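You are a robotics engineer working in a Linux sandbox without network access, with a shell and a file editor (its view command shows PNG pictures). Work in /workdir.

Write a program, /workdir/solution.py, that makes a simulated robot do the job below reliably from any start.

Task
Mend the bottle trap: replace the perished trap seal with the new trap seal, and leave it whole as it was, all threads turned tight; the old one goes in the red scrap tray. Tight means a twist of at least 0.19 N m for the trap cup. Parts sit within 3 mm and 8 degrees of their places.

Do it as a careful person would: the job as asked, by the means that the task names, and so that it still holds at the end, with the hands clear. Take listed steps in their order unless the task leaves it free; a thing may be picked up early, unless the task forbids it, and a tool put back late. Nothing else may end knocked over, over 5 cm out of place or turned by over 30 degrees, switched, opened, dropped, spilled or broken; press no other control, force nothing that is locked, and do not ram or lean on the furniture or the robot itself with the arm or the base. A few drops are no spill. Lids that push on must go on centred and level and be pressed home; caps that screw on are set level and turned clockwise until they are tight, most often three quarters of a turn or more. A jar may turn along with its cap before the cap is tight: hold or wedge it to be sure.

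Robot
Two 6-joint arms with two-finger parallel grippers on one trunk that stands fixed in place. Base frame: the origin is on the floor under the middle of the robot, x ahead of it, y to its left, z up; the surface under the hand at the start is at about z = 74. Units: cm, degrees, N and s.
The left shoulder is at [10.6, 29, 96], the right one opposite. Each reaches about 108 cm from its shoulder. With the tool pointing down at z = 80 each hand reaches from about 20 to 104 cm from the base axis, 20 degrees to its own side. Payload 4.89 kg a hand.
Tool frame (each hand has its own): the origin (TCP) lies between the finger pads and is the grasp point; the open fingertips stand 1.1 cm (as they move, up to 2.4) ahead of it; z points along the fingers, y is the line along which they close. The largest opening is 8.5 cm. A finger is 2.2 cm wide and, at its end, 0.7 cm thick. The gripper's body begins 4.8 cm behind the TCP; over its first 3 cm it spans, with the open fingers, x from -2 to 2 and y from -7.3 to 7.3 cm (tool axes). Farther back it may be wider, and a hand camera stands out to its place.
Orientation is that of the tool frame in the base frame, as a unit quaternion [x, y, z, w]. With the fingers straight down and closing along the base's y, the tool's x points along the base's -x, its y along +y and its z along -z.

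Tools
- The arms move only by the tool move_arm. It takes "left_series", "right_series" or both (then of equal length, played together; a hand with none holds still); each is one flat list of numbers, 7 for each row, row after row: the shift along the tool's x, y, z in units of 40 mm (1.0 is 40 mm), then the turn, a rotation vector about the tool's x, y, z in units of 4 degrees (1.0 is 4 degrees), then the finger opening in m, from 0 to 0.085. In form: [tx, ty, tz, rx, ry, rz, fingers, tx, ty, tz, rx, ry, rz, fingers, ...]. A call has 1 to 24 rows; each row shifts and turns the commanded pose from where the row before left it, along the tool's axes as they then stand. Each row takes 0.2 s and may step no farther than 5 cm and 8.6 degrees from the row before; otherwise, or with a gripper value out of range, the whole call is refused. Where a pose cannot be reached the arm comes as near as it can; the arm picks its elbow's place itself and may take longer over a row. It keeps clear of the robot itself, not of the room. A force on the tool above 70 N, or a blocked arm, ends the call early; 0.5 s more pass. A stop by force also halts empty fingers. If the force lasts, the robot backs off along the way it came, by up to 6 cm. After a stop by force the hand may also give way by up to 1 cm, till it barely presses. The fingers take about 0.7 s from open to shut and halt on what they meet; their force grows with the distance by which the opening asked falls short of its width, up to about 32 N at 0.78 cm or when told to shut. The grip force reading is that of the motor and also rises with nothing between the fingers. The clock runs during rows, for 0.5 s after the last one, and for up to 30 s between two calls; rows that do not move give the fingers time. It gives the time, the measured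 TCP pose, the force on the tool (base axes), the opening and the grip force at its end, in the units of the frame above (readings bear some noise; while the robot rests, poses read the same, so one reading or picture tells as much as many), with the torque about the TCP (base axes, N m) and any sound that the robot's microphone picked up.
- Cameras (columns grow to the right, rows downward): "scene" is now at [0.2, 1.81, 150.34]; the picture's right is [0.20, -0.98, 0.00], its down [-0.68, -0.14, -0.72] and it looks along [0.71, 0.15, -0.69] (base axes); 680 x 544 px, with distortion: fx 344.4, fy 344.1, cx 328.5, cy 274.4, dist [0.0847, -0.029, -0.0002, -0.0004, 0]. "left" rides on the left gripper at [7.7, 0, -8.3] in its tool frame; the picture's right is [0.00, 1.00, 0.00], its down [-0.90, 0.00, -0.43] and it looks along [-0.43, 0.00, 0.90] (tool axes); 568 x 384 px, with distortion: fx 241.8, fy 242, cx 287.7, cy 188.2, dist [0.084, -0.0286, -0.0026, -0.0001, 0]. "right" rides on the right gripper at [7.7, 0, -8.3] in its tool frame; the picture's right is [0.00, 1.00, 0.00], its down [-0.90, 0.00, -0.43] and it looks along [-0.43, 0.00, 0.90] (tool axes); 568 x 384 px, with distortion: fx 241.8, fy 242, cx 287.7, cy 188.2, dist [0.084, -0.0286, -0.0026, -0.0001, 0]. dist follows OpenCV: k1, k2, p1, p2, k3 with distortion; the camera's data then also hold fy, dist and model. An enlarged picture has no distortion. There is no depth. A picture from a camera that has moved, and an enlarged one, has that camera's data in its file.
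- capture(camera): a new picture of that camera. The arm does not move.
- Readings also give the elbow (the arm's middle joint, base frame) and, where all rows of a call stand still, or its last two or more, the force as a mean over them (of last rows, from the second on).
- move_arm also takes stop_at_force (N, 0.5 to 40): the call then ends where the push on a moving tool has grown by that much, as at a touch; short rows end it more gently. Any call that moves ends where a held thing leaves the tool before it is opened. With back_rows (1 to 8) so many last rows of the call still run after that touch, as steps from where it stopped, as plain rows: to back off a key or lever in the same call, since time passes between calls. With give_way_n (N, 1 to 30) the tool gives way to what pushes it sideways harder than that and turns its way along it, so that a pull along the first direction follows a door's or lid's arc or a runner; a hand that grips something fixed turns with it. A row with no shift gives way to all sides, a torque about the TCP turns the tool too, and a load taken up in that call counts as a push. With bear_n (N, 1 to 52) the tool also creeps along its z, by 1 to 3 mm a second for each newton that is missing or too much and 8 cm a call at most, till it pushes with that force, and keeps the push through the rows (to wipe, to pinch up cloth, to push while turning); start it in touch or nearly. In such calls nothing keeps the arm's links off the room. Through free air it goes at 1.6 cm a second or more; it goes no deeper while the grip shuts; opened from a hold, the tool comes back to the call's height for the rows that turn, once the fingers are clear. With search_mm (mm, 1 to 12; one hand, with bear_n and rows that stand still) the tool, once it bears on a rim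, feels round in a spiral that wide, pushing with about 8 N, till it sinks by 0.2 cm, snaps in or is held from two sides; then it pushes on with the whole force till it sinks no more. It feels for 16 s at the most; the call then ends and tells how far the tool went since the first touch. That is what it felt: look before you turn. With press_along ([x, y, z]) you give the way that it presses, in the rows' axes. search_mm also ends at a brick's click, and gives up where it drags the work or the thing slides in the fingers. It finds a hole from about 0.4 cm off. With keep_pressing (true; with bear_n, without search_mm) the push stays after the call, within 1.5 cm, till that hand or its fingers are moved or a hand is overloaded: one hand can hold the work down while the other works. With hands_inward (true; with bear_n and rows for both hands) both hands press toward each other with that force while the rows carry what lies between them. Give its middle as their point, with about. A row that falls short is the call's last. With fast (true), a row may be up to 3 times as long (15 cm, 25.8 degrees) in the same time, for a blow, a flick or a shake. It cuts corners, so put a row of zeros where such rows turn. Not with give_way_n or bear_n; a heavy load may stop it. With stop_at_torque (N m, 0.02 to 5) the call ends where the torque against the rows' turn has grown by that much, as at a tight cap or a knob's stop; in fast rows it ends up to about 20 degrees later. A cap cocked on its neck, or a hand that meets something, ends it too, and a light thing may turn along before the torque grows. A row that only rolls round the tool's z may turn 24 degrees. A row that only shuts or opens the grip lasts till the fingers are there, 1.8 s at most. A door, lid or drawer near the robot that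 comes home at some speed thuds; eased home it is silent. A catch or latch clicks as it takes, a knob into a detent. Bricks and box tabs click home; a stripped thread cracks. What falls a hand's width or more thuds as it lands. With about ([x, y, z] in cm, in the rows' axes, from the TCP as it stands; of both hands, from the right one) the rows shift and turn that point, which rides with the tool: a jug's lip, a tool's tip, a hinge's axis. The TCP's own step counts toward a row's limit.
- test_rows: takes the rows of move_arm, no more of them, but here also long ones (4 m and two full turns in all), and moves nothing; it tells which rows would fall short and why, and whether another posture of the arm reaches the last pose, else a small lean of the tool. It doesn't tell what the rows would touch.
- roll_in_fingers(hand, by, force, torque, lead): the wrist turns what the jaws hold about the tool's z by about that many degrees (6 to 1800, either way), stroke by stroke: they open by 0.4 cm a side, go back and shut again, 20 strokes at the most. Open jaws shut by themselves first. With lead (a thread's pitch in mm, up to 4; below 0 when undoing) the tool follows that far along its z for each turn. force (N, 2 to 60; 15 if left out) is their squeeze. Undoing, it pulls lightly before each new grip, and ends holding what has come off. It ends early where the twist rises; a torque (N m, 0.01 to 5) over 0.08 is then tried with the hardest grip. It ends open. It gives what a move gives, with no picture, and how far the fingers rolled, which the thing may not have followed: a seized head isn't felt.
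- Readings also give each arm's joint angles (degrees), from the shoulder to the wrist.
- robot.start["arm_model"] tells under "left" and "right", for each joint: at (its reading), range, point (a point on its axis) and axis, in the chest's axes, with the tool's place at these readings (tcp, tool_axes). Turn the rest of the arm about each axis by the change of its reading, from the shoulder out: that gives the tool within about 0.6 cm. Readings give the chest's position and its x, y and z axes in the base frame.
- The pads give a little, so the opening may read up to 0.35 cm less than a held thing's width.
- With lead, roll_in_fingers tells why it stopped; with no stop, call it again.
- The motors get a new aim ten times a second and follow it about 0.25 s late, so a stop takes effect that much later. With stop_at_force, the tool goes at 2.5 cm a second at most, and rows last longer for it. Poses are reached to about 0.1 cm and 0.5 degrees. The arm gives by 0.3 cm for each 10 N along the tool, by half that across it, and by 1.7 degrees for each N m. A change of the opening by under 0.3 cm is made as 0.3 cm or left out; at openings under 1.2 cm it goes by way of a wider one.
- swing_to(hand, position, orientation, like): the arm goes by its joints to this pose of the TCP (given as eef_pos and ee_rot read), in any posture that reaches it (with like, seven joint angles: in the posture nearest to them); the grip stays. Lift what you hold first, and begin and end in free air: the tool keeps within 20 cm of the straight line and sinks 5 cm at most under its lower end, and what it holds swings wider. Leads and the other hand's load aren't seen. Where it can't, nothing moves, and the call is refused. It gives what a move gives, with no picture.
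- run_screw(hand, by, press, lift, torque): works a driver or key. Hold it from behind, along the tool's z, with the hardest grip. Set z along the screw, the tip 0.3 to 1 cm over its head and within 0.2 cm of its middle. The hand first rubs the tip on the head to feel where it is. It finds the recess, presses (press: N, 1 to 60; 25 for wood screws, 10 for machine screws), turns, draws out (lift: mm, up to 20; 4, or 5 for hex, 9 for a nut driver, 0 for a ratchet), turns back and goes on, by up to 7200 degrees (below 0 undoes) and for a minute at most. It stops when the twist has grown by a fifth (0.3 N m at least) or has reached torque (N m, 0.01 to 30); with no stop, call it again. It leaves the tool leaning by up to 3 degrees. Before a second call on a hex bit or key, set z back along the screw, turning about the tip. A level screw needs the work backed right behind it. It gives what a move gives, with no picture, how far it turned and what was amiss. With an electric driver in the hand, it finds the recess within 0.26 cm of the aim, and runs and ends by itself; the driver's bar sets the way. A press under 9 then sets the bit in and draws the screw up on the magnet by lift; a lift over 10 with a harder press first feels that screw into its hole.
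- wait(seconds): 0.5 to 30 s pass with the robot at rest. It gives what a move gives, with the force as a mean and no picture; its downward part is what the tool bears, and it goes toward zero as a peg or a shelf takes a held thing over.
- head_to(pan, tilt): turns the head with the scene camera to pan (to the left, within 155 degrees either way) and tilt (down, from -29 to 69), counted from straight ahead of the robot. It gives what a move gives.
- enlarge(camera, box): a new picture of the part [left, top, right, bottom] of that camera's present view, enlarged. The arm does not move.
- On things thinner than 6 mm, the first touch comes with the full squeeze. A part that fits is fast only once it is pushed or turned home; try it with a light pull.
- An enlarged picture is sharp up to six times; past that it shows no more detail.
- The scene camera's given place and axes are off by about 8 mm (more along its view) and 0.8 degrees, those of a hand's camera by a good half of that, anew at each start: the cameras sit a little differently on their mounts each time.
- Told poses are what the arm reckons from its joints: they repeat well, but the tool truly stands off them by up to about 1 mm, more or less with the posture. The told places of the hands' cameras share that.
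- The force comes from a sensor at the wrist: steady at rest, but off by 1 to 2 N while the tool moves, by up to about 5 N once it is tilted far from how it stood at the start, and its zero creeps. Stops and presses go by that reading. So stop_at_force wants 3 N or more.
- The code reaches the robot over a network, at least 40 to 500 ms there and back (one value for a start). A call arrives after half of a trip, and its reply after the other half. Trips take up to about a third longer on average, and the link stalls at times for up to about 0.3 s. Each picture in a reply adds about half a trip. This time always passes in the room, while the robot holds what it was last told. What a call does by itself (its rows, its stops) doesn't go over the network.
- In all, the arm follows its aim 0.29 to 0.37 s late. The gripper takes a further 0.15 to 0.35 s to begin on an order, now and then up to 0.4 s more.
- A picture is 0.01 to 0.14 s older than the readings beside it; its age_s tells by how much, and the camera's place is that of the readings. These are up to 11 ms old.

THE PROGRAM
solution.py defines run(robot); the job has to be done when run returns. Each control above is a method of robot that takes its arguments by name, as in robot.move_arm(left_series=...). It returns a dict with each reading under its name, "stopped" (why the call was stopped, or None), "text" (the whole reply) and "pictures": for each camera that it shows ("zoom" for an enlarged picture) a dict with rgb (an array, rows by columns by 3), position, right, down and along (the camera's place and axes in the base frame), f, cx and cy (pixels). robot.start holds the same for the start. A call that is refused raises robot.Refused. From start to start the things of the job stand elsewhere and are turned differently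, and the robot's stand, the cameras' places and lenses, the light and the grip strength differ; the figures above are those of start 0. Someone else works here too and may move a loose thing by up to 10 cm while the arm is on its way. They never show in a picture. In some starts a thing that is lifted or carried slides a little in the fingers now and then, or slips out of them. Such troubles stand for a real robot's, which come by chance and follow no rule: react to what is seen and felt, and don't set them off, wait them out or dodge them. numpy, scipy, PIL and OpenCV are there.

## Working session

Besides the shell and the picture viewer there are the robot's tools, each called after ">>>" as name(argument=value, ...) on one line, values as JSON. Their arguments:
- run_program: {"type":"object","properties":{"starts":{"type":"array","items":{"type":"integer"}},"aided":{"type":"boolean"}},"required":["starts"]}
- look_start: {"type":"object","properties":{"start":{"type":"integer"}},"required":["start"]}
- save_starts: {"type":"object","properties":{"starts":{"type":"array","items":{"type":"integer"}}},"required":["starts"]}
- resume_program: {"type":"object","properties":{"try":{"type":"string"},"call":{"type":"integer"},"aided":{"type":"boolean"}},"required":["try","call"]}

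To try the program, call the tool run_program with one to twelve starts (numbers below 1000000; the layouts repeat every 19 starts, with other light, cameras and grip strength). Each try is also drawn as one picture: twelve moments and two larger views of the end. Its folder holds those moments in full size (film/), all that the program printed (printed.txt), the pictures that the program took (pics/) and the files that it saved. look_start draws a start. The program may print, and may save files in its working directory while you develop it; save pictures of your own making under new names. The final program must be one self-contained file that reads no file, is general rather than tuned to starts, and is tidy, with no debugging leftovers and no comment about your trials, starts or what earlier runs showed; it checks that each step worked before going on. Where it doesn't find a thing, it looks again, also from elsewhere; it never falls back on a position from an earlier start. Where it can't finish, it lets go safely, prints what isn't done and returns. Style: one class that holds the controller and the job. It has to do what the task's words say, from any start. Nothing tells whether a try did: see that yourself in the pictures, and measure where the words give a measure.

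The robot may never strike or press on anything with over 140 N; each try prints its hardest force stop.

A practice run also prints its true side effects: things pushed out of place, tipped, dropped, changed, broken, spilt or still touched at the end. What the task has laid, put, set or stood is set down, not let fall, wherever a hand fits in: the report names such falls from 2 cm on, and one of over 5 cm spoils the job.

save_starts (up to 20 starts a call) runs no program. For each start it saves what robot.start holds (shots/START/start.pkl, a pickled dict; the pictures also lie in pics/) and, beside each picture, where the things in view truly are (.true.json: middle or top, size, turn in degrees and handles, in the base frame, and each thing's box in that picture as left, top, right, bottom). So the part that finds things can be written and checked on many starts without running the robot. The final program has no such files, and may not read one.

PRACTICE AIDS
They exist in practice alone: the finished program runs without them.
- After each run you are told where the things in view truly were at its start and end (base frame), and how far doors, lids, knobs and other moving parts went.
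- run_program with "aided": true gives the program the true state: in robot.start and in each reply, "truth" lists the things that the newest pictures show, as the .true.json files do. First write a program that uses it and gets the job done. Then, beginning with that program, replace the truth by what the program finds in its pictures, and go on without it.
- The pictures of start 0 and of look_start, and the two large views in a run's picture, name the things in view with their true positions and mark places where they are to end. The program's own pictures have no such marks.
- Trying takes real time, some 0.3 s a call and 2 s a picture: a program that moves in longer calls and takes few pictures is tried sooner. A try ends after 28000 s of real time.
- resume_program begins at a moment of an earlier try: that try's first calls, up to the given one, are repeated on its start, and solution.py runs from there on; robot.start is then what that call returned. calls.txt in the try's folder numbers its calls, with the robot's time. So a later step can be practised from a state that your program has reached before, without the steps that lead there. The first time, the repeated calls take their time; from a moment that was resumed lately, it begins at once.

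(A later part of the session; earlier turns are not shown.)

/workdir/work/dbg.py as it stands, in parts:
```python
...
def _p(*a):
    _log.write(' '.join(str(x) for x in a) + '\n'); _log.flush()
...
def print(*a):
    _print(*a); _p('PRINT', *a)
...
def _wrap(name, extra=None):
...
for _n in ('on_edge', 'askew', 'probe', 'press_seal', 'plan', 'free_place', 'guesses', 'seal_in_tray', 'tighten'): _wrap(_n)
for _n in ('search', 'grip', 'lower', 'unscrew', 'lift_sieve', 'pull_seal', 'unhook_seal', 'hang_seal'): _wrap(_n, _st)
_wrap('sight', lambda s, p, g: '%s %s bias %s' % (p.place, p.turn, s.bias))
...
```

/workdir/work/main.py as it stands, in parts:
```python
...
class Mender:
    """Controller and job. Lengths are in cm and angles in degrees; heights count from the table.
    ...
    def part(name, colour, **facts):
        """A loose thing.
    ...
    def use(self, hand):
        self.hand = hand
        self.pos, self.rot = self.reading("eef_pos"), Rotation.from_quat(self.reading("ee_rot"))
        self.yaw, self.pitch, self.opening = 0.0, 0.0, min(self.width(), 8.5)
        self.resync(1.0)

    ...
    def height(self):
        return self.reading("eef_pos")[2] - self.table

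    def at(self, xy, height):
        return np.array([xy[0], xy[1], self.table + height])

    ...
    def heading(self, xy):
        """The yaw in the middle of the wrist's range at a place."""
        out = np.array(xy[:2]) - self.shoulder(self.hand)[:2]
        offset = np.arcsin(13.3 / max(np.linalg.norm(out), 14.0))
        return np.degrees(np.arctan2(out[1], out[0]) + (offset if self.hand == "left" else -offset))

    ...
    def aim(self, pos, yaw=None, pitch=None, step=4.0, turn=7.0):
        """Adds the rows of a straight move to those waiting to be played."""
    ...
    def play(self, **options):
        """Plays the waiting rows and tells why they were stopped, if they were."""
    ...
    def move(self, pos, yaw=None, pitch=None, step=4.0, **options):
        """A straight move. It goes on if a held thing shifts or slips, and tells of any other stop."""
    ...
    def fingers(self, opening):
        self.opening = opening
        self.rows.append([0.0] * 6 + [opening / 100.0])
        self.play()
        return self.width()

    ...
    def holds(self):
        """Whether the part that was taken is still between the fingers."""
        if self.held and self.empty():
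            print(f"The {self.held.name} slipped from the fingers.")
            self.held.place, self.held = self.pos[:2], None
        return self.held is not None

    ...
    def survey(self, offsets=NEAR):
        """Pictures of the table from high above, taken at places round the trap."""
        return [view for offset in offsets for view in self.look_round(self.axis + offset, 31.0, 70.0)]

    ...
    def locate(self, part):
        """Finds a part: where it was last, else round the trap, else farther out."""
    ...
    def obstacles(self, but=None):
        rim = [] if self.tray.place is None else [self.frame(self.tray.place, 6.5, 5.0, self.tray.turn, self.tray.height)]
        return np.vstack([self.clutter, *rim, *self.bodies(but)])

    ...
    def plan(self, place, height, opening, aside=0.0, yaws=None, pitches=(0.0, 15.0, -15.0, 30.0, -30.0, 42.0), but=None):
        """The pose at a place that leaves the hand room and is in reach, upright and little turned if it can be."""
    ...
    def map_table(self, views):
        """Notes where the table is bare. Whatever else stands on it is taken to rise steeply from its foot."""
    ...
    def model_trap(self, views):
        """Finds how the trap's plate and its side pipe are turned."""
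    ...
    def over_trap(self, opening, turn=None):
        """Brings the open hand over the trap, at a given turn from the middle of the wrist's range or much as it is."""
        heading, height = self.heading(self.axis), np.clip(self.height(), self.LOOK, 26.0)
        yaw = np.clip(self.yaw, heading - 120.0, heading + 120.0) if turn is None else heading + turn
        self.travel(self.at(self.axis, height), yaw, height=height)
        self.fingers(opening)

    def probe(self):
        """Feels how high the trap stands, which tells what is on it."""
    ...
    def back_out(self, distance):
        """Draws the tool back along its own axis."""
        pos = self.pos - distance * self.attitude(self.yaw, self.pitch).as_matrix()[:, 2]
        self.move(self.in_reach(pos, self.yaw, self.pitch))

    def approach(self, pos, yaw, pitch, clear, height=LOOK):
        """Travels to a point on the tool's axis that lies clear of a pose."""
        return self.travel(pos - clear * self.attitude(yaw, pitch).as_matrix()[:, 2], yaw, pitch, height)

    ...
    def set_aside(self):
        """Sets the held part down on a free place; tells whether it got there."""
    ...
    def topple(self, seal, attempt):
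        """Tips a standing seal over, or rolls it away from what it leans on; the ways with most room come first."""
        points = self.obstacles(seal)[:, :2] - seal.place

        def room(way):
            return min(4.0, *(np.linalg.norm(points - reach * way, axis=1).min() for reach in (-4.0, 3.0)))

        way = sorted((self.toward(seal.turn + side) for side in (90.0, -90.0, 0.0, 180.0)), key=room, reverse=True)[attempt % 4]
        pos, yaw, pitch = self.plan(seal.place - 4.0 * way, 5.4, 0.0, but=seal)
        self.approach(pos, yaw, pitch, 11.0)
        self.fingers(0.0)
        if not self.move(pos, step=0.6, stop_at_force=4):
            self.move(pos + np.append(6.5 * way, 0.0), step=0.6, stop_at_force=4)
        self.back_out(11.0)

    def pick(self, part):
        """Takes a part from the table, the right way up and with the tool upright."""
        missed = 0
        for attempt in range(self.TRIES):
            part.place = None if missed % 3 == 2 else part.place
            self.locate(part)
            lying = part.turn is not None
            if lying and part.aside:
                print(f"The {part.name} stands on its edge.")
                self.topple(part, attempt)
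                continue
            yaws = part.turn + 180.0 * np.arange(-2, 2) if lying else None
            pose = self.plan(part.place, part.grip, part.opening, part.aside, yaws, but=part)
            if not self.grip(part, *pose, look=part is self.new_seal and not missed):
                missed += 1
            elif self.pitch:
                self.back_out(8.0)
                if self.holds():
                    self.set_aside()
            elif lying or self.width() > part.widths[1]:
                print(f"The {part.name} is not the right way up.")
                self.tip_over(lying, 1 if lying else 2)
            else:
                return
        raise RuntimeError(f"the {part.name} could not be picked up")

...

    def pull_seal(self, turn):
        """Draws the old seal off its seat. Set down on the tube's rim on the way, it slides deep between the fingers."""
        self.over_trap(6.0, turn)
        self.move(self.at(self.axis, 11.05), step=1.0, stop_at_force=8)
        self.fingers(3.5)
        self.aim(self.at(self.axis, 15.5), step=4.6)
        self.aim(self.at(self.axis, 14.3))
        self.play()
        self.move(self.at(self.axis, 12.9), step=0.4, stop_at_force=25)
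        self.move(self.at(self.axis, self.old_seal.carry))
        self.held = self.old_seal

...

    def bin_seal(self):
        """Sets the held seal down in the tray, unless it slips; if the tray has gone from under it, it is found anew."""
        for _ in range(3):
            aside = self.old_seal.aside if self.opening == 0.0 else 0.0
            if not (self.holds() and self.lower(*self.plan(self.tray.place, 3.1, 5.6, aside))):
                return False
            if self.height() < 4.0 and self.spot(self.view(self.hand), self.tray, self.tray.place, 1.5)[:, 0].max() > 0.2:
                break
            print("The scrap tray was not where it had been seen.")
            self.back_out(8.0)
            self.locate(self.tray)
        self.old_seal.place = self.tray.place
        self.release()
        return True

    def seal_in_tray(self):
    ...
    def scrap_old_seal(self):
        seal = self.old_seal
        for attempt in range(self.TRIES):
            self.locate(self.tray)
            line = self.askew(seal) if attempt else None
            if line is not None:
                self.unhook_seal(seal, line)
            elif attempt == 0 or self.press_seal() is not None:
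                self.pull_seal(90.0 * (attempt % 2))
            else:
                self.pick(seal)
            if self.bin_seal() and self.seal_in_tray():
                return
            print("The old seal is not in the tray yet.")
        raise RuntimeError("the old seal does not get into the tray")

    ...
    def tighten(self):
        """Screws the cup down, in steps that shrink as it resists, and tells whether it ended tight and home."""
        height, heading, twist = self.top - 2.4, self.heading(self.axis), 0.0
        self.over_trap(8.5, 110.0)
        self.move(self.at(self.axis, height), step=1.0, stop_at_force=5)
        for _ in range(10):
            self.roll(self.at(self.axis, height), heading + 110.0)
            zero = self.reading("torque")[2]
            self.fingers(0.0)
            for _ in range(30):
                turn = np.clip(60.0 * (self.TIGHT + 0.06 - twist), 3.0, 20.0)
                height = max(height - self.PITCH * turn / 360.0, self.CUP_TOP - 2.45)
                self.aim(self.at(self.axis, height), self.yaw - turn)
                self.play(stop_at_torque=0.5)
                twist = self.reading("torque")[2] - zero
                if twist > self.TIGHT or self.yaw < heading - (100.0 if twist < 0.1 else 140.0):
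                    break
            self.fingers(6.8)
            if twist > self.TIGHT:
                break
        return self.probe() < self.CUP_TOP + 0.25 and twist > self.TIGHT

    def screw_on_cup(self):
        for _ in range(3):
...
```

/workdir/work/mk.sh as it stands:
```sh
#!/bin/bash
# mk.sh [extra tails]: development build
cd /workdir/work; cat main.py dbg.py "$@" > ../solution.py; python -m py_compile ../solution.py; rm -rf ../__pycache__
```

```bash
cd /workdir/work; cat h2.py; awk '$2>395 && $2<412' ../runs/073_start210/calls.txt | tr '\n' ';'; grep find_trap ../runs/073_start210/log.txt; python - <<'EOF'
s=open('main.py').read()

old='''    def pick(self, part):
        """Takes a part from the table, the right way up and with the tool upright."""
'''
new='''    def lay_flat(self, seal):
        """Pinches a seal from outside and lays it on a free place, since one that leans can't be taken by its wall."""
        pos, yaw, pitch = self.plan(seal.place, seal.grip, 6.0, but=seal)
        self.approach(pos, yaw, pitch, 11.0)
        self.fingers(6.0)
        if self.move(pos, step=0.6, stop_at_force=4):
            self.back_out(0.3)
        self.fingers(3.5)
        self.held = seal
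        self.back_out(11.0)
        if self.holds():
            self.set_aside()

    def pick(self, part):
        """Takes a part from the table, the right way up and with the tool upright."""
'''
assert old in s; s=s.replace(old,new)

old='''                self.topple(part, attempt)
                continue
'''
new='''                self.topple(part, attempt)
                continue
            if part.aside and missed % 3 == 2:
                self.lay_flat(part)
                missed += 1
                continue
'''
assert old in s; s=s.replace(old,new)

a=s.index('    def pull_seal('); b=s.index('    def bin_seal(')
s=s[:a]+'''    def lift_seal(self, height):
        """Lifts the seal that is pinched on the tube, and tells whether it came; one that binds is let go."""
        self.move(self.at(self.axis, height), step=0.3, stop_at_force=18)
        if self.height() > height - 0.5:
            return True
        self.fingers(7.5)
        return False

    def pull_seal(self, turn, height):
        """Draws the old seal off its seat. Set down on the tube's rim on the way, it slides deep between the fingers."""
        self.over_trap(6.0, turn)
        self.move(self.at(self.axis, height), step=1.0, stop_at_force=8)
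        self.fingers(3.5)
        if self.lift_seal(11.8):
            self.aim(self.at(self.axis, 15.5), step=4.6)
            self.aim(self.at(self.axis, 14.3))
            self.play()
            self.move(self.at(self.axis, 12.9), step=0.4, stop_at_force=25)
            self.held = self.old_seal if self.lift_seal(self.old_seal.carry) else None

    def unhook_seal(self, seal, line):
        """Lifts off a seal that hangs askew on the tube. Pinched along its level line, it does not bind."""
        self.over_trap(7.5, (line - self.heading(self.axis)) % 180.0 - 90.0)
        self.move(self.at(self.axis, 11.05), step=0.6, stop_at_force=4)
        self.fingers(3.6)
        self.held = seal if self.lift_seal(seal.carry) else None

'''+s[b:]
old='''self.pull_seal(90.0 * (attempt % 2))'''
new='''self.pull_seal(90.0 * (attempt % 2), 11.05 if attempt % 3 == 2 else 10.92)'''
assert old in s; s=s.replace(old,new)

old='''            if twist > self.TIGHT:
                break
        return self.probe() < self.CUP_TOP + 0.25 and twist > self.TIGHT
'''
new='''            if twist > self.TIGHT:
                break
        print(f"The cup is screwed down with a twist of {twist:.2f} N m.")
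        return self.probe() < self.CUP_TOP + 0.25 and twist > self.TIGHT
'''
assert old in s; s=s.replace(old,new)
s=s.replace('''    def lift_seal(self, height):''','''    def lift_seal(self, height):''')
open('main.py','w').write(s)
EOF
```

```text
def _tr(m, seal):
    _truth.pop(_names[seal.name], None); _grab(m); p, t = _t(seal)
    return p - [*m.axis, m.table], t
def _z(m, seal):
    p, t = _tr(m, seal); return 'h %.2f w %.2f ff %.1f ring %s rel %.2f tilt %s' % (m.height(), m.width(), m.reading('finger_force'), p, p[2] - m.height(), t)
def run(robot):
    m = Mender.__new__(Mender)
    Mender.__init__(m, robot)
    robot.start.update({k: v for k, v in _START.items() if k not in robot.start})
    m.axis, m.table = np.array([58.45, 0.06]), 74.06
    m.use('right'); seal = m.old_seal
    for close, top in ((4.2, 13.9), (4.0, 13.9), (3.8, 13.9), (4.1, 14.05)):
        _p('RES close', close, top)
        m.fingers(6.0)
        m.move(m.at(m.axis, 11.05), step=1.0, stop_at_force=8)
        m.fingers(close); _p('RES', _z(m, seal))
        m.move(m.at(m.axis, 13.3)); m.move(m.at(m.axis, top), step=0.2); _p('RES top', _z(m, seal), m.reading('force'))
        for h in (13.5, 13.1, 12.7, 12.3):
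            m.move(m.at(m.axis, h), step=0.2, stop_at_force=25); _p('RES down', _z(m, seal), m.reading('force'))
        m.fingers(6.0); _p('RES open', _z(m, seal))
        if _tr(m, seal)[0][2] > 10: break
_START = {'chest position': [0.01, 0.0, 95.99], 'arm_model': {'left': {'point': [[6.0, 42.0, 0.0]]}, 'right': {'point': [[6.0, -42.0, 0.0]]}}}
217 395.6 s move_arm;218 399.1 s move_arm;219 400.5 s move_arm;220 402.3 s move_arm;221 403.5 s move_arm;222 403.7 s capture;223 406.1 s move_arm;224 406.2 s capture;225 408.6 s move_arm;226 408.8 s capture;  59.7 find_trap -> None right axis [58.51  5.06] table 74.05 clutter 2101 pipe [ 6.6  -9.42] tray [ 61.89 -22.2 ] seal [54.64 -6.95]
```

```bash
cd /workdir/work; sed -i 's/self.move(self.at(self.axis, height), step=0.3, stop_at_force=18)/self.move(self.at(self.axis, height), step=0.5, stop_at_force=15)/' main.py; cat > h2.py <<'EOF'

_wrap('lay_flat', _st)
def run(robot):
    m = Mender(robot)
    robot.start.update({k: v for k, v in _START.items() if k not in robot.start})
    m.axis, m.table, m.top = np.array([58.51, 5.06]), 74.05, 11.8
    m.use('right'); seal = m.old_seal
    views = m.survey(); m.map_table(views); m.model_trap(views)
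    m.cup.place, m.sieve.place, m.new_seal.place = np.array([43.5, 10.5]), np.array([55.8, 20.8]), np.array([54.4, -6.5])
    m.tray.place = np.array([61.5, -22.6]); m.locate(m.tray)
    m.clutter = m.clutter[np.linalg.norm(m.clutter[:, :2] - [60.6, -15], axis=1) > 6]
    seal.place = np.array([60.6, -15.0])
    m.pick(seal); _p('RES', m.holds(), m.bin_seal(), m.seal_in_tray())
_START = {'chest position': [0.01, 0.0, 95.99], 'arm_model': {'left': {'point': [[6.0, 42.0, 0.0]]}, 'right': {'point': [[6.0, -42.0, 0.0]]}}}
EOF
./mk.sh h2.py
```

```text
(no output)
```

>>> resume_program(try="073_start210", call=226, aided=true)

```text
start 210: the program crashed; ended at 814 s after 245 calls; force stops 0; side effects: none; picture: runs/074_start210/film.png
truly, at the start (base frame, cm): new trap seal middle [54.4, -6.5, 74.4], turned 73.0 degrees; trap cup middle [58.5, 5.0, 84.7], turned -90.0 degrees; red scrap tray top [61.5, -22.0, 74.4], turned -90.0 degrees; scrap tray middle [61.5, -22.0, 75.2], turned -90.0 degrees; leaflet middle [80.7, -2.7, 87.3], turned -92.0 degrees
truly, at the end (base frame, cm): new trap seal middle [54.4, -6.5, 74.4], turned 73.0 degrees; hair sieve middle [55.8, 20.8, 75.9], turned -91.0 degrees; trap cup middle [43.5, 10.5, 77.3], turned -79.0 degrees; perished trap seal middle [60.5, -14.6, 75.6], turned 14.0 degrees; red scrap tray top [61.3, -22.9, 74.4], turned -89.0 degrees; scrap tray middle [61.3, -22.9, 75.2], turned -89.0 degrees; leaflet middle [80.7, -2.7, 87.3], turned -92.0 degrees
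The old seal was not where it had been seen.
The old seal was not where it had been seen.
The old seal slipped from the fingers.
The old seal was not where it had been seen.
The old seal was not where it had been seen.
The old seal slipped from the fingers.
The old seal was not where it had been seen.
The old seal was not where it had been seen.
The old seal slipped from the fingers.
The old seal was not where it had been seen.
The old seal was not where it had been seen.
The old seal slipped from the fingers.
Traceback (most recent call last):
  File "solution.py", line 1049, in run
    m.pick(seal); _p('RES', m.holds(), m.bin_seal(), m.seal_in_tray())
    ~~~~~~^^^^^^
  File "solution.py", line 717, in pick
    raise RuntimeError(f"the {part.name} could not be picked up")
RuntimeError: the old seal could not be picked up
```

```bash
cd /workdir; grep -vE "spot" runs/074_start210/log.txt | cut -c1-170 | head -40; ls runs/074_start210/pics | head -40 | tr '\n' ' '; sed -n 226,275p runs/074_start210/calls.txt | tr '\n' ';'
```

```text
 436.5 sight scrap tray [ 61.5 -22.6] -> True [ 61.32 -22.22] 90 bias [-0.12 -0.49]
   ERR scrap tray [-0.08 -0.12] z 74.4 tilt None
 445.5 sight old seal [ 60.6 -15. ] -> True [ 60.6  -14.87] None bias [-0.24 -0.36]
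   ERR old seal [ 0.1  -0.57] z 75.8 tilt 44
 445.5 plan [ 60.6  -14.87] 2.88 3.00 1.83 None -> ([ 60.64 -13.04  76.93] -1.17 0.00) 
PRINT The old seal was not where it had been seen.
 461.1 grip old seal [ 60.64 -13.04  76.93] -1.17 0.00 -> False h 13.92 w 3.00 ff 0.2 yaw -1
 472.2 sight old seal [ 60.6  -14.87] -> True [ 60.6  -14.87] None bias [-0.24 -0.39]
   ERR old seal [ 0.1  -0.47] z 75.8 tilt 44
 472.2 plan [ 60.6  -14.87] 2.88 3.00 1.83 None -> ([ 60.64 -13.04  76.93] -1.17 0.00) 
PRINT The old seal was not where it had been seen.
 487.2 grip old seal [ 60.64 -13.04  76.93] -1.17 0.00 -> False h 13.95 w 3.00 ff 0.0 yaw -1
 505.1 guesses old seal views -> ([ 61.2  -14.39]) 
 515.1 sight old seal [ 61.2  -14.39] -> True [ 60.6  -14.89] None bias [-0.24 -0.39]
   ERR old seal [ 0.1  -0.49] z 75.8 tilt 44
 515.1 plan [ 60.6  -14.89] 2.88 6.00 -> ([ 60.6  -14.89  76.93] 88.81 0.00) 
PRINT The old seal slipped from the fingers.
 532.0 lay_flat old seal -> None h 15.60 w 3.48 ff 0.1 yaw 89
 541.2 sight old seal [ 60.56 -14.89] -> True [ 60.56 -14.99] None bias [-0.24 -0.39]
   ERR old seal [ 0.06 -0.49] z 75.8 tilt 43
 541.2 plan [ 60.56 -14.99] 2.88 3.00 1.83 None -> ([ 60.6  -13.16  76.93] -1.28 0.00) 
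PRINT The old seal was not where it had been seen.
 555.6 grip old seal [ 60.6  -13.16  76.93] -1.28 0.00 -> False h 13.93 w 3.00 ff 0.2 yaw -1
 566.4 sight old seal [ 60.56 -14.99] -> True [ 60.53 -15.02] None bias [-0.24 -0.38]
   ERR old seal [ 0.03 -0.52] z 75.8 tilt 43
 566.4 plan [ 60.53 -15.02] 2.88 3.00 1.83 None -> ([ 60.57 -13.19  76.93] -1.30 0.00) 
PRINT The old seal was not where it had been seen.
 581.2 grip old seal [ 60.57 -13.19  76.93] -1.30 0.00 -> False h 13.95 w 3.00 ff 0.1 yaw -1
 599.1 guesses old seal views -> ([ 61.06 -14.65]) 
 609.1 sight old seal [ 61.06 -14.65] -> True [ 60.56 -15.02] None bias [-0.24 -0.36]
   ERR old seal [ 0.06 -0.52] z 75.8 tilt 43
 609.1 plan [ 60.56 -15.02] 2.88 6.00 -> ([ 60.56 -15.02  76.93] 88.69 0.00) 
PRINT The old seal slipped from the fingers.
 626.1 lay_flat old seal -> None h 15.64 w 3.48 ff 0.0 yaw 89
 635.2 sight old seal [ 60.52 -15.05] -> True [ 60.55 -15.08] None bias [-0.25 -0.41]
   ERR old seal [ 0.05 -0.48] z 75.7 tilt 40
 635.2 plan [ 60.55 -15.08] 2.88 3.00 1.83 None -> ([ 61.88 -13.82  76.93] -46.36 0.00) 
PRINT The old seal was not where it had been seen.
 648.2 grip old seal [ 61.88 -13.82  76.93] -46.36 0.00 -> False h 13.92 w 3.00 ff 0.1 yaw -46
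 657.9 sight old seal [ 60.55 -15.08] -> True [ 60.59 -15.08] None bias [-0.22 -0.42]
266_right.json 266_right.png 269_right.json 269_right.png 271_right.json 271_right.png 273_right.json 273_right.png 276_right.json 276_right.png 279_right.json 279_right.png 281_right.json 281_right.png 284_right.json 284_right.png 286_right.json 286_right.png 288_right.json 288_right.png 291_right.json 291_right.png 293_right.json 293_right.png 295_right.json 295_right.png 305_right.json 305_right.png 307_right.json 307_right.png 309_right.json 309_right.png 319_right.json 319_right.png 321_right.json 321_right.png 323_right.json 323_right.png 326_right.json 326_right.png 226 408.8 s capture;227 412.7 s move_arm;228 413.9 s move_arm;229 414.1 s capture;230 416.0 s move_arm;231 416.2 s capture;232 418.2 s move_arm;233 418.3 s capture;234 421.3 s move_arm;235 422.5 s move_arm;236 422.7 s capture;237 424.6 s move_arm;238 424.8 s capture;239 426.7 s move_arm;240 426.8 s capture;241 430.2 s move_arm;242 431.4 s move_arm;243 431.6 s capture;244 433.9 s move_arm;245 434.1 s capture;246 436.5 s move_arm;247 436.7 s capture;248 439.3 s move_arm;249 440.5 s move_arm;250 440.7 s capture;251 443.0 s move_arm;252 443.2 s capture;253 445.5 s move_arm;254 445.7 s capture;255 451.4 s move_arm;256 453.2 s move_arm;257 457.7 s move_arm;258 458.7 s move_arm;259 459.8 s move_arm;260 461.1 s move_arm;261 465.8 s move_arm;262 467.0 s move_arm;263 467.2 s capture;264 469.5 s move_arm;265 469.7 s capture;266 472.2 s move_arm;267 472.4 s capture;268 478.2 s move_arm;269 479.2 s move_arm;270 483.8 s move_arm;271 484.8 s move_arm;272 485.8 s move_arm;273 487.2 s move_arm;274 491.2 s move_arm;275 492.4 s move_arm;
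```

```bash
cd /workdir/work; python - <<'EOF'
s=open('main.py').read()
old='''        pos, yaw, pitch = self.plan(seal.place, seal.grip, 6.0, but=seal)
'''
new='''        points = self.obstacles(seal)[:, :2] - seal.place
        gaps = np.linalg.norm(points, axis=1)
        prop = points[gaps < gaps.min() + 2.0].mean(0)
        pos, yaw, pitch = self.plan(seal.place - prop / (np.linalg.norm(prop) + 0.01), seal.grip, 6.5, but=seal)
'''
assert old in s; s=s.replace(old,new)
old='''        self.approach(pos, yaw, pitch, 11.0)
        self.fingers(6.0)
'''
new='''        self.approach(pos, yaw, pitch, 11.0)
        self.fingers(6.5)
'''
assert old in s; s=s.replace(old,new)
open('main.py','w').write(s)
EOF
./mk.sh h2.py
```

```text
(no output)
```

>>> resume_program(try="073_start210", call=226, aided=true)

```text
start 210: the program ran to its end; ended at 576 s after 96 calls; force stops 0; side effects: none; picture: runs/075_start210/film.png
truly, at the start (base frame, cm): new trap seal middle [54.4, -6.5, 74.4], turned 73.0 degrees; trap cup middle [58.5, 5.0, 84.7], turned -90.0 degrees; red scrap tray top [61.5, -22.0, 74.4], turned -90.0 degrees; scrap tray middle [61.5, -22.0, 75.2], turned -90.0 degrees; leaflet middle [80.7, -2.7, 87.3], turned -92.0 degrees
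truly, at the end (base frame, cm): new trap seal middle [54.4, -6.5, 74.4], turned 73.0 degrees; hair sieve middle [55.8, 20.8, 75.9], turned -91.0 degrees; trap cup middle [43.5, 10.5, 77.3], turned -79.0 degrees; perished trap seal middle [61.5, -22.2, 74.8], turned 69.0 degrees; red scrap tray top [61.4, -22.3, 74.4], turned -89.0 degrees; scrap tray middle [61.4, -22.3, 75.2], turned -89.0 degrees; leaflet middle [80.7, -2.7, 87.3], turned -92.0 degrees
The old seal was not where it had been seen.
The old seal was not where it had been seen.
```

```bash
cd /workdir; grep -vE "spot" runs/075_start210/log.txt | cut -c1-170 | sed -n 13,40p
```

```text
 505.7 guesses old seal views -> ([ 61.04 -14.4 ]) 
 515.9 sight old seal [ 61.04 -14.4 ] -> True [ 60.54 -14.93] None bias [-0.27 -0.39]
   ERR old seal [ 0.04 -0.53] z 75.8 tilt 43
 515.9 plan [ 60.8  -13.98] 2.88 6.50 -> ([ 60.8  -13.98  76.93] 89.60 0.00) 
 528.9 free_place old seal (0.00) -> ([43.47 -0.41] 94.24) 
 536.7 lower [43.47 -0.41 76.93] 94.24 0.00 -> True h 2.84 w 3.55 ff 2.0 yaw 94
 539.5 lay_flat old seal -> None h 7.70 w 5.55 ff 0.0 yaw 94
 549.6 sight old seal [43.47 -0.41] -> True [43.59 -1.7 ] None bias [ 0.06 -0.47]
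   ERR old seal [-0.01 -0.  ] z 74.4 tilt 0
 549.6 plan [43.59 -1.7 ] 2.88 3.00 1.83 None -> ([45.33 -1.14 76.93] -71.97 0.00) 
 560.4 grip old seal [45.33 -1.14 76.93] -71.97 0.00 -> True h 2.85 w 1.05 ff 40.6 yaw -72
 560.4 plan [ 61.31 -22.25] 3.10 5.60 1.83 -> ([ 62.04 -20.57  77.15] -23.44 0.00) 
 570.3 lower [ 62.04 -20.57  77.15] -23.44 0.00 -> True h 3.22 w 1.05 ff 41.4 yaw -23
 573.3 plan [ 61.31 -22.25] 13.00 2.65 -> ([ 61.31 -22.25  87.05] -23.44 0.00) 
 575.4 seal_in_tray -> True 
RES True True True
```

```bash
cd /workdir/work; sed -i "s/for _n in ('search', 'grip',/for _n in ('lay_flat', 'lift_seal', 'search', 'grip',/" dbg.py; ./mk.sh
```

```text
(no output)
```

>>> run_program(starts=[213,214,215,216,217,218,219,220,221,222,223,224], aided=true)

```text
start 213: the program ran to its end; ended at 578 s after 307 calls; force stops 0; side effects: none; picture: runs/076_start213/film.png
truly, at the start (base frame, cm): new trap seal middle [75.2, -0.1, 74.4], turned 176.0 degrees; trap cup middle [73.5, 15.0, 84.7], turned -90.0 degrees; red scrap tray top [64.7, -5.8, 74.4], turned -86.0 degrees; scrap tray middle [64.7, -5.8, 75.2], turned -86.0 degrees
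truly, at the end (base frame, cm): trap cup middle [73.5, 15.0, 84.8], turned -35.0 degrees; perished trap seal middle [64.7, -5.8, 74.8], turned -89.0 degrees; red scrap tray top [64.7, -5.8, 74.4], turned -86.0 degrees; scrap tray middle [64.7, -5.8, 75.2], turned -86.0 degrees; leaflet middle [105.5, 7.6, 87.3], turned -105.0 degrees
The cup slipped from the fingers.
The cup slipped from the fingers.
The cup was not where it had been seen.
The cup is screwed down with a twist of 0.36 N m.
The trap is mended.

start 214: the program ran to its end; ended at 578 s after 280 calls; force stops 0; side effects: none; picture: runs/076_start214/film.png
truly, at the start (base frame, cm): new trap seal middle [72.7, -1.3, 74.4], turned 137.0 degrees; trap cup middle [63.5, 10.0, 84.7], turned -90.0 degrees; red scrap tray top [66.5, -17.0, 74.4], turned -90.0 degrees; scrap tray middle [66.5, -17.0, 75.2], turned -90.0 degrees
truly, at the end (base frame, cm): trap cup middle [63.5, 10.0, 84.8], turned -46.0 degrees; perished trap seal middle [66.6, -17.2, 74.8], turned -95.0 degrees; red scrap tray top [66.5, -17.0, 74.4], turned -90.0 degrees; leaflet middle [93.5, 18.0, 87.3], turned -94.0 degrees; scrap tray middle [66.5, -17.0, 75.2], turned -90.0 degrees
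The new seal was not where it had been seen.
The cup is screwed down with a twist of 0.34 N m.
The trap is mended.

start 215: the program ran to its end; ended at 532 s after 259 calls; force stops 0; side effects: none; picture: runs/076_start215/film.png
truly, at the start (base frame, cm): new trap seal middle [62.8, 3.8, 74.4], turned -92.0 degrees; trap cup middle [73.5, 10.0, 84.7], turned -90.0 degrees; red scrap tray top [76.5, -17.0, 74.4], turned -90.0 degrees; scrap tray middle [76.5, -17.0, 75.2], turned -90.0 degrees
truly, at the end (base frame, cm): trap cup middle [73.5, 10.0, 84.8], turned -39.0 degrees; perished trap seal middle [77.1, -17.2, 74.8], turned -91.0 degrees; red scrap tray top [76.5, -17.0, 74.4], turned -90.0 degrees; leaflet middle [107.3, 10.5, 87.3], turned -83.0 degrees; scrap tray middle [76.5, -17.0, 75.2], turned -90.0 degrees
The cup is screwed down with a twist of 0.34 N m.
The trap is mended.

start 216: the program ran to its end; ended at 594 s after 325 calls; force stops 0; side effects: none; picture: runs/076_start216/film.png
truly, at the start (base frame, cm): new trap seal middle [48.5, -1.4, 74.4], turned 109.0 degrees; trap cup middle [58.5, 0.0, 84.7], turned -90.0 degrees; red scrap tray top [61.5, -27.0, 74.4], turned -90.0 degrees; scrap tray middle [61.5, -27.0, 75.2], turned -90.0 degrees; leaflet middle [81.4, -13.5, 87.3], turned -96.0 degrees
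truly, at the end (base frame, cm): new trap seal middle [58.5, 0.1, 83.2], turned 108.0 degrees; trap cup middle [58.5, 0.0, 84.8], turned 134.0 degrees; perished trap seal middle [61.7, -27.2, 74.8], turned -83.0 degrees; red scrap tray top [61.5, -27.0, 74.4], turned -90.0 degrees; leaflet middle [81.4, -13.5, 87.3], turned -96.0 degrees; scrap tray middle [61.5, -27.0, 75.2], turned -90.0 degrees
The cup slipped from the fingers.
The new seal was not where it had been seen.
The cup slipped from the fingers.
The cup is screwed down with a twist of 0.34 N m.
The trap is mended.

start 217: the program ran to its end; ended at 614 s after 288 calls; force stops 0; side effects: none; picture: runs/076_start217/film.png
truly, at the start (base frame, cm): new trap seal middle [59.8, 26.9, 74.4], turned -28.0 degrees; trap cup middle [63.5, 15.0, 84.7], turned -90.0 degrees; red scrap tray top [66.5, -12.0, 74.4], turned -90.0 degrees; scrap tray middle [66.5, -12.0, 75.2], turned -90.0 degrees
truly, at the end (base frame, cm): trap cup middle [63.5, 15.0, 84.8], turned -90.0 degrees; perished trap seal middle [66.7, -12.1, 74.8], turned -92.0 degrees; red scrap tray top [66.5, -12.0, 74.4], turned -90.0 degrees; scrap tray middle [66.5, -12.0, 75.2], turned -90.0 degrees; leaflet middle [96.9, 27.0, 87.3], turned -92.0 degrees
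The cup slipped from the fingers.
The cup was not where it had been seen.
The cup is screwed down with a twist of 0.34 N m.
The trap is mended.

start 218: the program ran to its end; ended at 741 s after 352 calls; force stops 0; side effects: none; picture: runs/076_start218/film.png
truly, at the start (base frame, cm): new trap seal middle [87.3, 23.6, 74.4], turned 39.0 degrees; trap cup middle [78.5, 20.0, 84.7], turned -90.0 degrees; red scrap tray top [84.2, 5.7, 74.4], turned 41.0 degrees
truly, at the end (base frame, cm): trap cup middle [78.5, 20.0, 84.8], turned 95.0 degrees; perished trap seal middle [84.2, 5.6, 74.8], turned -153.0 degrees; red scrap tray top [84.2, 5.7, 74.4], turned 41.0 degrees; scrap tray middle [84.2, 5.7, 75.2], turned 41.0 degrees; leaflet middle [107.7, 17.9, 87.3], turned -101.0 degrees
The cup slipped from the fingers.
The cup slipped from the fingers.
The cup slipped from the fingers.
The cup is not the right way up.
The cup is screwed down with a twist of 0.33 N m.
The trap is mended.

start 219: the program ran to its end; ended at 717 s after 339 calls; force stops 0; side effects: none; picture: runs/076_start219/film.png
truly, at the start (base frame, cm): new trap seal middle [52.9, -8.2, 74.4], turned -108.0 degrees; trap cup middle [58.5, 5.0, 84.7], turned -90.0 degrees; red scrap tray top [61.5, -22.0, 74.4], turned -90.0 degrees; leaflet middle [78.9, 13.1, 87.3], turned -99.0 degrees; scrap tray middle [61.5, -22.0, 75.2], turned -90.0 degrees
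truly, at the end (base frame, cm): new trap seal middle [58.6, 5.1, 83.2], turned -119.0 degrees; trap cup middle [58.5, 5.0, 84.8], turned -57.0 degrees; perished trap seal middle [61.7, -22.0, 74.8], turned -102.0 degrees; red scrap tray top [61.5, -22.0, 74.4], turned -90.0 degrees; leaflet middle [78.9, 13.1, 87.3], turned -99.0 degrees; scrap tray middle [61.5, -22.0, 75.2], turned -90.0 degrees
The sieve slipped from the fingers.
The sieve is not the right way up.
The sieve was not where it had been seen.
The cup is screwed down with a twist of 0.31 N m.
The trap is mended.

start 220: the program ran to its end; ended at 467 s after 259 calls; force stops 0; side effects: none; picture: runs/076_start220/film.png
truly, at the start (base frame, cm): new trap seal middle [55.6, -12.9, 74.4], turned 86.0 degrees; trap cup middle [63.5, 0.0, 84.7], turned -90.0 degrees; red scrap tray top [66.5, -27.0, 74.4], turned -90.0 degrees; scrap tray middle [66.5, -27.0, 75.2], turned -90.0 degrees
truly, at the end (base frame, cm): new trap seal middle [63.4, 0.0, 83.2], turned 85.0 degrees; trap cup middle [63.5, 0.0, 84.8], turned -81.0 degrees; perished trap seal middle [66.7, -27.2, 74.8], turned -83.0 degrees; red scrap tray top [66.5, -27.0, 74.4], turned -90.0 degrees; leaflet middle [84.4, -2.9, 87.3], turned -90.0 degrees; scrap tray middle [66.5, -27.0, 75.2], turned -90.0 degrees
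The cup is screwed down with a twist of 0.34 N m.
The trap is mended.

start 221: the program ran to its end; ended at 589 s after 320 calls; force stops 0; side effects: none; picture: runs/076_start221/film.png
truly, at the start (base frame, cm): new trap seal middle [84.2, 4.3, 74.4], turned -89.0 degrees; trap cup middle [73.5, 5.0, 84.7], turned -90.0 degrees; red scrap tray top [76.5, -22.0, 74.4], turned -90.0 degrees; scrap tray middle [76.5, -22.0, 75.2], turned -90.0 degrees
truly, at the end (base frame, cm): new trap seal middle [73.6, 5.0, 83.2], turned -37.0 degrees; trap cup middle [73.5, 5.0, 84.8], turned -61.0 degrees; perished trap seal middle [76.5, -21.9, 74.8], turned -76.0 degrees; red scrap tray top [76.5, -22.0, 74.4], turned -90.0 degrees; leaflet middle [106.6, 10.5, 87.3], turned -90.0 degrees; scrap tray middle [76.5, -22.0, 75.2], turned -90.0 degrees
The sieve slipped from the fingers.
The sieve slipped from the fingers.
The cup is screwed down with a twist of 0.31 N m.
The trap is mended.

start 222: the program ran to its end; ended at 573 s after 261 calls; force stops 0; side effects: none; picture: runs/076_start222/film.png
truly, at the start (base frame, cm): new trap seal middle [63.3, -6.3, 74.4], turned 149.0 degrees; trap cup middle [73.5, 5.0, 84.7], turned -90.0 degrees; red scrap tray top [76.5, -22.0, 74.4], turned -90.0 degrees; scrap tray middle [76.5, -22.0, 75.2], turned -90.0 degrees
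truly, at the end (base frame, cm): new trap seal middle [73.5, 5.0, 83.2], turned 146.0 degrees; trap cup middle [73.5, 5.0, 84.8], turned -78.0 degrees; perished trap seal middle [76.5, -22.0, 74.8], turned -91.0 degrees; red scrap tray top [76.5, -22.0, 74.4], turned -90.0 degrees; leaflet middle [99.9, -1.1, 87.3], turned -77.0 degrees; scrap tray middle [76.5, -22.0, 75.2], turned -90.0 degrees
The cup is screwed down with a twist of 0.31 N m.
The trap is mended.

start 223: the program ran to its end; ended at 465 s after 260 calls; force stops 0; side effects: none; picture: runs/076_start223/film.png
truly, at the start (base frame, cm): new trap seal middle [82.8, 14.3, 74.4], turned 136.0 degrees; trap cup middle [68.5, 20.0, 84.7], turned -90.0 degrees; red scrap tray top [71.5, -7.0, 74.4], turned -90.0 degrees; scrap tray middle [71.5, -7.0, 75.2], turned -90.0 degrees
truly, at the end (base frame, cm): trap cup middle [68.5, 20.0, 84.8], turned -41.0 degrees; perished trap seal middle [71.6, -7.1, 74.8], turned -87.0 degrees; red scrap tray top [71.5, -7.0, 74.4], turned -90.0 degrees; leaflet middle [100.7, 17.6, 87.3], turned -94.0 degrees; scrap tray middle [71.5, -7.0, 75.2], turned -90.0 degrees
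The cup is screwed down with a twist of 0.36 N m.
The trap is mended.

start 224: the program ran to its end; ended at 516 s after 261 calls; force stops 0; side effects: none; picture: runs/076_start224/film.png
truly, at the start (base frame, cm): new trap seal middle [64.0, -8.1, 74.4], turned -121.0 degrees; trap cup middle [68.5, 5.0, 84.7], turned -90.0 degrees; red scrap tray top [71.5, -22.0, 74.4], turned -90.0 degrees
truly, at the end (base frame, cm): new trap seal middle [68.5, 4.9, 83.2], turned -117.0 degrees; trap cup middle [68.5, 5.0, 84.8], turned -81.0 degrees; perished trap seal middle [71.6, -21.9, 74.8], turned -94.0 degrees; red scrap tray top [71.5, -22.0, 74.4], turned -90.0 degrees; leaflet middle [97.4, 11.0, 87.3], turned -85.0 degrees; scrap tray middle [71.5, -22.0, 75.2], turned -90.0 degrees
The cup is screwed down with a twist of 0.33 N m.
The trap is mended.
```

>>> run_program(starts=[225,226,227,228,229,230,231,232,233,234,235,236], aided=true)

```text
start 225: the program ran to its end; ended at 470 s after 264 calls; force stops 0; side effects: none; picture: runs/077_start225/film.png
truly, at the start (base frame, cm): new trap seal middle [52.5, 6.8, 74.4], turned -164.0 degrees; trap cup middle [63.5, 5.0, 84.7], turned -90.0 degrees; red scrap tray top [66.5, -22.0, 74.4], turned -90.0 degrees; scrap tray middle [66.5, -22.0, 75.2], turned -90.0 degrees
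truly, at the end (base frame, cm): new trap seal middle [63.4, 5.0, 83.2], turned 180.0 degrees; trap cup middle [63.5, 5.0, 84.8], turned -29.0 degrees; perished trap seal middle [66.6, -22.1, 74.8], turned -95.0 degrees; red scrap tray top [66.5, -22.0, 74.4], turned -90.0 degrees; leaflet middle [93.8, -2.8, 87.3], turned -105.0 degrees; scrap tray middle [66.5, -22.0, 75.2], turned -90.0 degrees
The cup slipped from the fingers.
The cup is screwed down with a twist of 0.35 N m.
The trap is mended.

start 226: the program ran to its end; ended at 587 s after 280 calls; force stops 0; side effects: none; picture: runs/077_start226/film.png
truly, at the start (base frame, cm): new trap seal middle [63.7, 28.0, 74.4], turned 17.0 degrees; trap cup middle [68.5, 20.0, 84.7], turned -90.0 degrees; red scrap tray top [71.4, 3.1, 74.4], turned 124.0 degrees
truly, at the end (base frame, cm): trap cup middle [68.5, 20.0, 84.8], turned -74.0 degrees; perished trap seal middle [71.4, 2.9, 74.8], turned -54.0 degrees; red scrap tray top [71.4, 3.1, 74.4], turned 124.0 degrees; scrap tray middle [71.4, 3.1, 75.2], turned 124.0 degrees; leaflet middle [96.8, 22.8, 87.3], turned -84.0 degrees
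The new seal was not where it had been seen.
The cup is screwed down with a twist of 0.36 N m.
The trap is mended.

start 227: the program ran to its end; ended at 484 s after 258 calls; force stops 0; side effects: none; picture: runs/077_start227/film.png
truly, at the start (base frame, cm): new trap seal middle [69.3, 2.2, 74.4], turned -106.0 degrees; trap cup middle [73.5, 15.0, 84.7], turned -90.0 degrees; red scrap tray top [76.5, -12.0, 74.4], turned -90.0 degrees; scrap tray middle [76.5, -12.0, 75.2], turned -90.0 degrees
truly, at the end (base frame, cm): trap cup middle [73.5, 15.0, 84.8], turned -43.0 degrees; perished trap seal middle [76.6, -12.1, 74.8], turned -89.0 degrees; red scrap tray top [76.5, -12.0, 74.4], turned -90.0 degrees; leaflet middle [103.8, 6.6, 87.3], turned -107.0 degrees; scrap tray middle [76.5, -12.0, 75.2], turned -90.0 degrees
The cup is screwed down with a twist of 0.31 N m.
The trap is mended.

start 228: the program ran to its end; ended at 763 s after 401 calls; force stops 0; side effects: none; picture: runs/077_start228/film.png
truly, at the start (base frame, cm): new trap seal middle [79.0, 31.2, 74.4], turned 6.0 degrees; trap cup middle [78.5, 20.0, 84.7], turned -90.0 degrees; red scrap tray top [81.5, -7.0, 74.4], turned -90.0 degrees; scrap tray middle [81.5, -7.0, 75.2], turned -90.0 degrees
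truly, at the end (base frame, cm): trap cup middle [78.5, 20.0, 84.8], turned -57.0 degrees; perished trap seal middle [81.9, -7.2, 74.8], turned -100.0 degrees; red scrap tray top [81.5, -7.0, 74.4], turned -90.0 degrees; leaflet middle [105.2, 11.5, 87.3], turned -76.0 degrees; scrap tray middle [81.5, -7.0, 75.2], turned -90.0 degrees
The new seal slipped from the fingers.
The new seal is not on its seat yet.
The new seal slipped from the fingers.
The new seal is not on its seat yet.
The sieve slipped from the fingers.
The sieve is not the right way up.
The cup is screwed down with a twist of 0.33 N m.
The trap is mended.

start 229: the program ran to its end; ended at 489 s after 263 calls; force stops 0; side effects: none; picture: runs/077_start229/film.png
truly, at the start (base frame, cm): new trap seal middle [54.4, -6.5, 74.4], turned 73.0 degrees; trap cup middle [58.5, 5.0, 84.7], turned -90.0 degrees; red scrap tray top [61.5, -22.0, 74.4], turned -90.0 degrees; scrap tray middle [61.5, -22.0, 75.2], turned -90.0 degrees; leaflet middle [80.7, -2.7, 87.3], turned -92.0 degrees
truly, at the end (base frame, cm): new trap seal middle [58.4, 5.0, 83.2], turned 80.0 degrees; trap cup middle [58.5, 5.0, 84.8], turned -77.0 degrees; perished trap seal middle [61.6, -22.2, 74.8], turned -100.0 degrees; red scrap tray top [61.5, -22.0, 74.4], turned -90.0 degrees; leaflet middle [80.7, -2.7, 87.3], turned -92.0 degrees; scrap tray middle [61.5, -22.0, 75.2], turned -90.0 degrees
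The cup is screwed down with a twist of 0.34 N m.
The trap is mended.

start 230: the program ran to its end; ended at 528 s after 283 calls; force stops 0; side effects: none; picture: runs/077_start230/film.png
truly, at the start (base frame, cm): new trap seal middle [55.0, -7.4, 74.4], turned -87.0 degrees; trap cup middle [63.5, 10.0, 84.7], turned -90.0 degrees; red scrap tray top [66.5, -17.0, 74.4], turned -90.0 degrees; scrap tray middle [66.5, -17.0, 75.2], turned -90.0 degrees
truly, at the end (base frame, cm): trap cup middle [63.5, 10.0, 84.8], turned -41.0 degrees; perished trap seal middle [66.6, -17.1, 74.8], turned -95.0 degrees; red scrap tray top [66.5, -17.0, 74.4], turned -90.0 degrees; leaflet middle [87.9, 12.5, 87.3], turned -79.0 degrees; scrap tray middle [66.5, -17.0, 75.2], turned -90.0 degrees
The new seal slipped from the fingers.
The new seal is not on its seat yet.
The cup is screwed down with a twist of 0.34 N m.
The trap is mended.

start 231: the program ran to its end; ended at 483 s after 261 calls; force stops 0; side effects: none; picture: runs/077_start231/film.png
truly, at the start (base frame, cm): new trap seal middle [78.6, -13.8, 74.4], turned 85.0 degrees; trap cup middle [78.5, 0.0, 84.7], turned -90.0 degrees; red scrap tray top [81.5, -27.0, 74.4], turned -90.0 degrees
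truly, at the end (base frame, cm): new trap seal middle [78.6, -0.1, 83.2], turned 90.0 degrees; trap cup middle [78.5, 0.0, 84.8], turned -51.0 degrees; perished trap seal middle [81.7, -27.0, 74.8], turned -88.0 degrees; red scrap tray top [81.5, -27.0, 74.4], turned -90.0 degrees; scrap tray middle [81.5, -27.0, 75.2], turned -90.0 degrees; leaflet middle [113.6, 1.1, 87.3], turned -79.0 degrees
The cup is screwed down with a twist of 0.34 N m.
The trap is mended.

start 232: the program ran to its end; ended at 494 s after 259 calls; force stops 0; side effects: none; picture: runs/077_start232/film.png
truly, at the start (base frame, cm): new trap seal middle [75.2, 0.0, 74.4], turned 176.0 degrees; trap cup middle [73.5, 15.0, 84.7], turned -90.0 degrees; red scrap tray top [64.7, -5.8, 74.4], turned -86.0 degrees; scrap tray middle [64.7, -5.8, 75.2], turned -86.0 degrees
truly, at the end (base frame, cm): trap cup middle [73.5, 15.0, 84.8], turned -41.0 degrees; perished trap seal middle [64.6, -5.9, 74.8], turned -89.0 degrees; red scrap tray top [64.7, -5.8, 74.4], turned -86.0 degrees; scrap tray middle [64.7, -5.8, 75.2], turned -86.0 degrees; leaflet middle [105.5, 7.6, 87.3], turned -105.0 degrees
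The cup is screwed down with a twist of 0.33 N m.
The trap is mended.

start 233: the program ran to its end; ended at 744 s after 395 calls; force stops 0; side effects: none; picture: runs/077_start233/film.png
truly, at the start (base frame, cm): new trap seal middle [72.7, -1.3, 74.4], turned 137.0 degrees; trap cup middle [63.5, 10.0, 84.7], turned -90.0 degrees; red scrap tray top [66.5, -17.0, 74.4], turned -90.0 degrees; scrap tray middle [66.5, -17.0, 75.2], turned -90.0 degrees
truly, at the end (base frame, cm): trap cup middle [63.5, 10.0, 84.8], turned -43.0 degrees; perished trap seal middle [66.7, -17.0, 74.8], turned -96.0 degrees; red scrap tray top [66.5, -17.0, 74.4], turned -90.0 degrees; leaflet middle [93.7, 17.9, 87.3], turned -95.0 degrees; scrap tray middle [66.5, -17.0, 75.2], turned -90.0 degrees
The cup slipped from the fingers.
The cup is not the right way up.
The cup is screwed down with a twist of 0.33 N m.
The trap is mended.

start 234: the program ran to its end; ended at 522 s after 265 calls; force stops 0; side effects: none; picture: runs/077_start234/film.png
truly, at the start (base frame, cm): new trap seal middle [62.8, 3.8, 74.4], turned -92.0 degrees; trap cup middle [73.5, 10.0, 84.7], turned -90.0 degrees; red scrap tray top [76.5, -17.0, 74.4], turned -90.0 degrees; scrap tray middle [76.5, -17.0, 75.2], turned -90.0 degrees
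truly, at the end (base frame, cm): trap cup middle [73.5, 10.0, 84.8], turned -40.0 degrees; perished trap seal middle [76.9, -17.2, 74.8], turned -92.0 degrees; red scrap tray top [76.5, -17.0, 74.4], turned -90.0 degrees; leaflet middle [107.3, 10.5, 87.3], turned -83.0 degrees; scrap tray middle [76.5, -17.0, 75.2], turned -90.0 degrees
The cup is screwed down with a twist of 0.31 N m.
The trap is mended.

start 235: the program ran to its end; ended at 519 s after 280 calls; force stops 0; side effects: none; picture: runs/077_start235/film.png
truly, at the start (base frame, cm): new trap seal middle [48.5, -1.4, 74.4], turned 109.0 degrees; trap cup middle [58.5, 0.0, 84.7], turned -90.0 degrees; red scrap tray top [61.5, -27.0, 74.4], turned -90.0 degrees; scrap tray middle [61.5, -27.0, 75.2], turned -90.0 degrees; leaflet middle [81.4, -13.5, 87.3], turned -96.0 degrees
truly, at the end (base frame, cm): new trap seal middle [58.4, 0.0, 83.2], turned 121.0 degrees; trap cup middle [58.5, 0.0, 84.8], turned -66.0 degrees; perished trap seal middle [61.6, -27.0, 74.8], turned -82.0 degrees; red scrap tray top [61.5, -27.0, 74.4], turned -90.0 degrees; leaflet middle [81.4, -13.5, 87.3], turned -96.0 degrees; scrap tray middle [61.5, -27.0, 75.2], turned -90.0 degrees
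The new seal was not where it had been seen.
The cup is screwed down with a twist of 0.31 N m.
The trap is mended.

start 236: the program ran to its end; ended at 499 s after 283 calls; force stops 0; side effects: none; picture: runs/077_start236/film.png
truly, at the start (base frame, cm): new trap seal middle [59.8, 26.9, 74.4], turned -28.0 degrees; trap cup middle [63.5, 15.0, 84.7], turned -90.0 degrees; red scrap tray top [66.5, -12.0, 74.4], turned -90.0 degrees; scrap tray middle [66.5, -12.0, 75.2], turned -90.0 degrees
truly, at the end (base frame, cm): trap cup middle [63.5, 15.0, 84.8], turned -70.0 degrees; perished trap seal middle [66.4, -12.1, 74.8], turned -93.0 degrees; red scrap tray top [66.5, -12.0, 74.4], turned -90.0 degrees; scrap tray middle [66.5, -12.0, 75.2], turned -90.0 degrees; leaflet middle [96.9, 27.0, 87.3], turned -92.0 degrees
The sieve was not where it had been seen.
The cup is screwed down with a twist of 0.32 N m.
The trap is mended.
```

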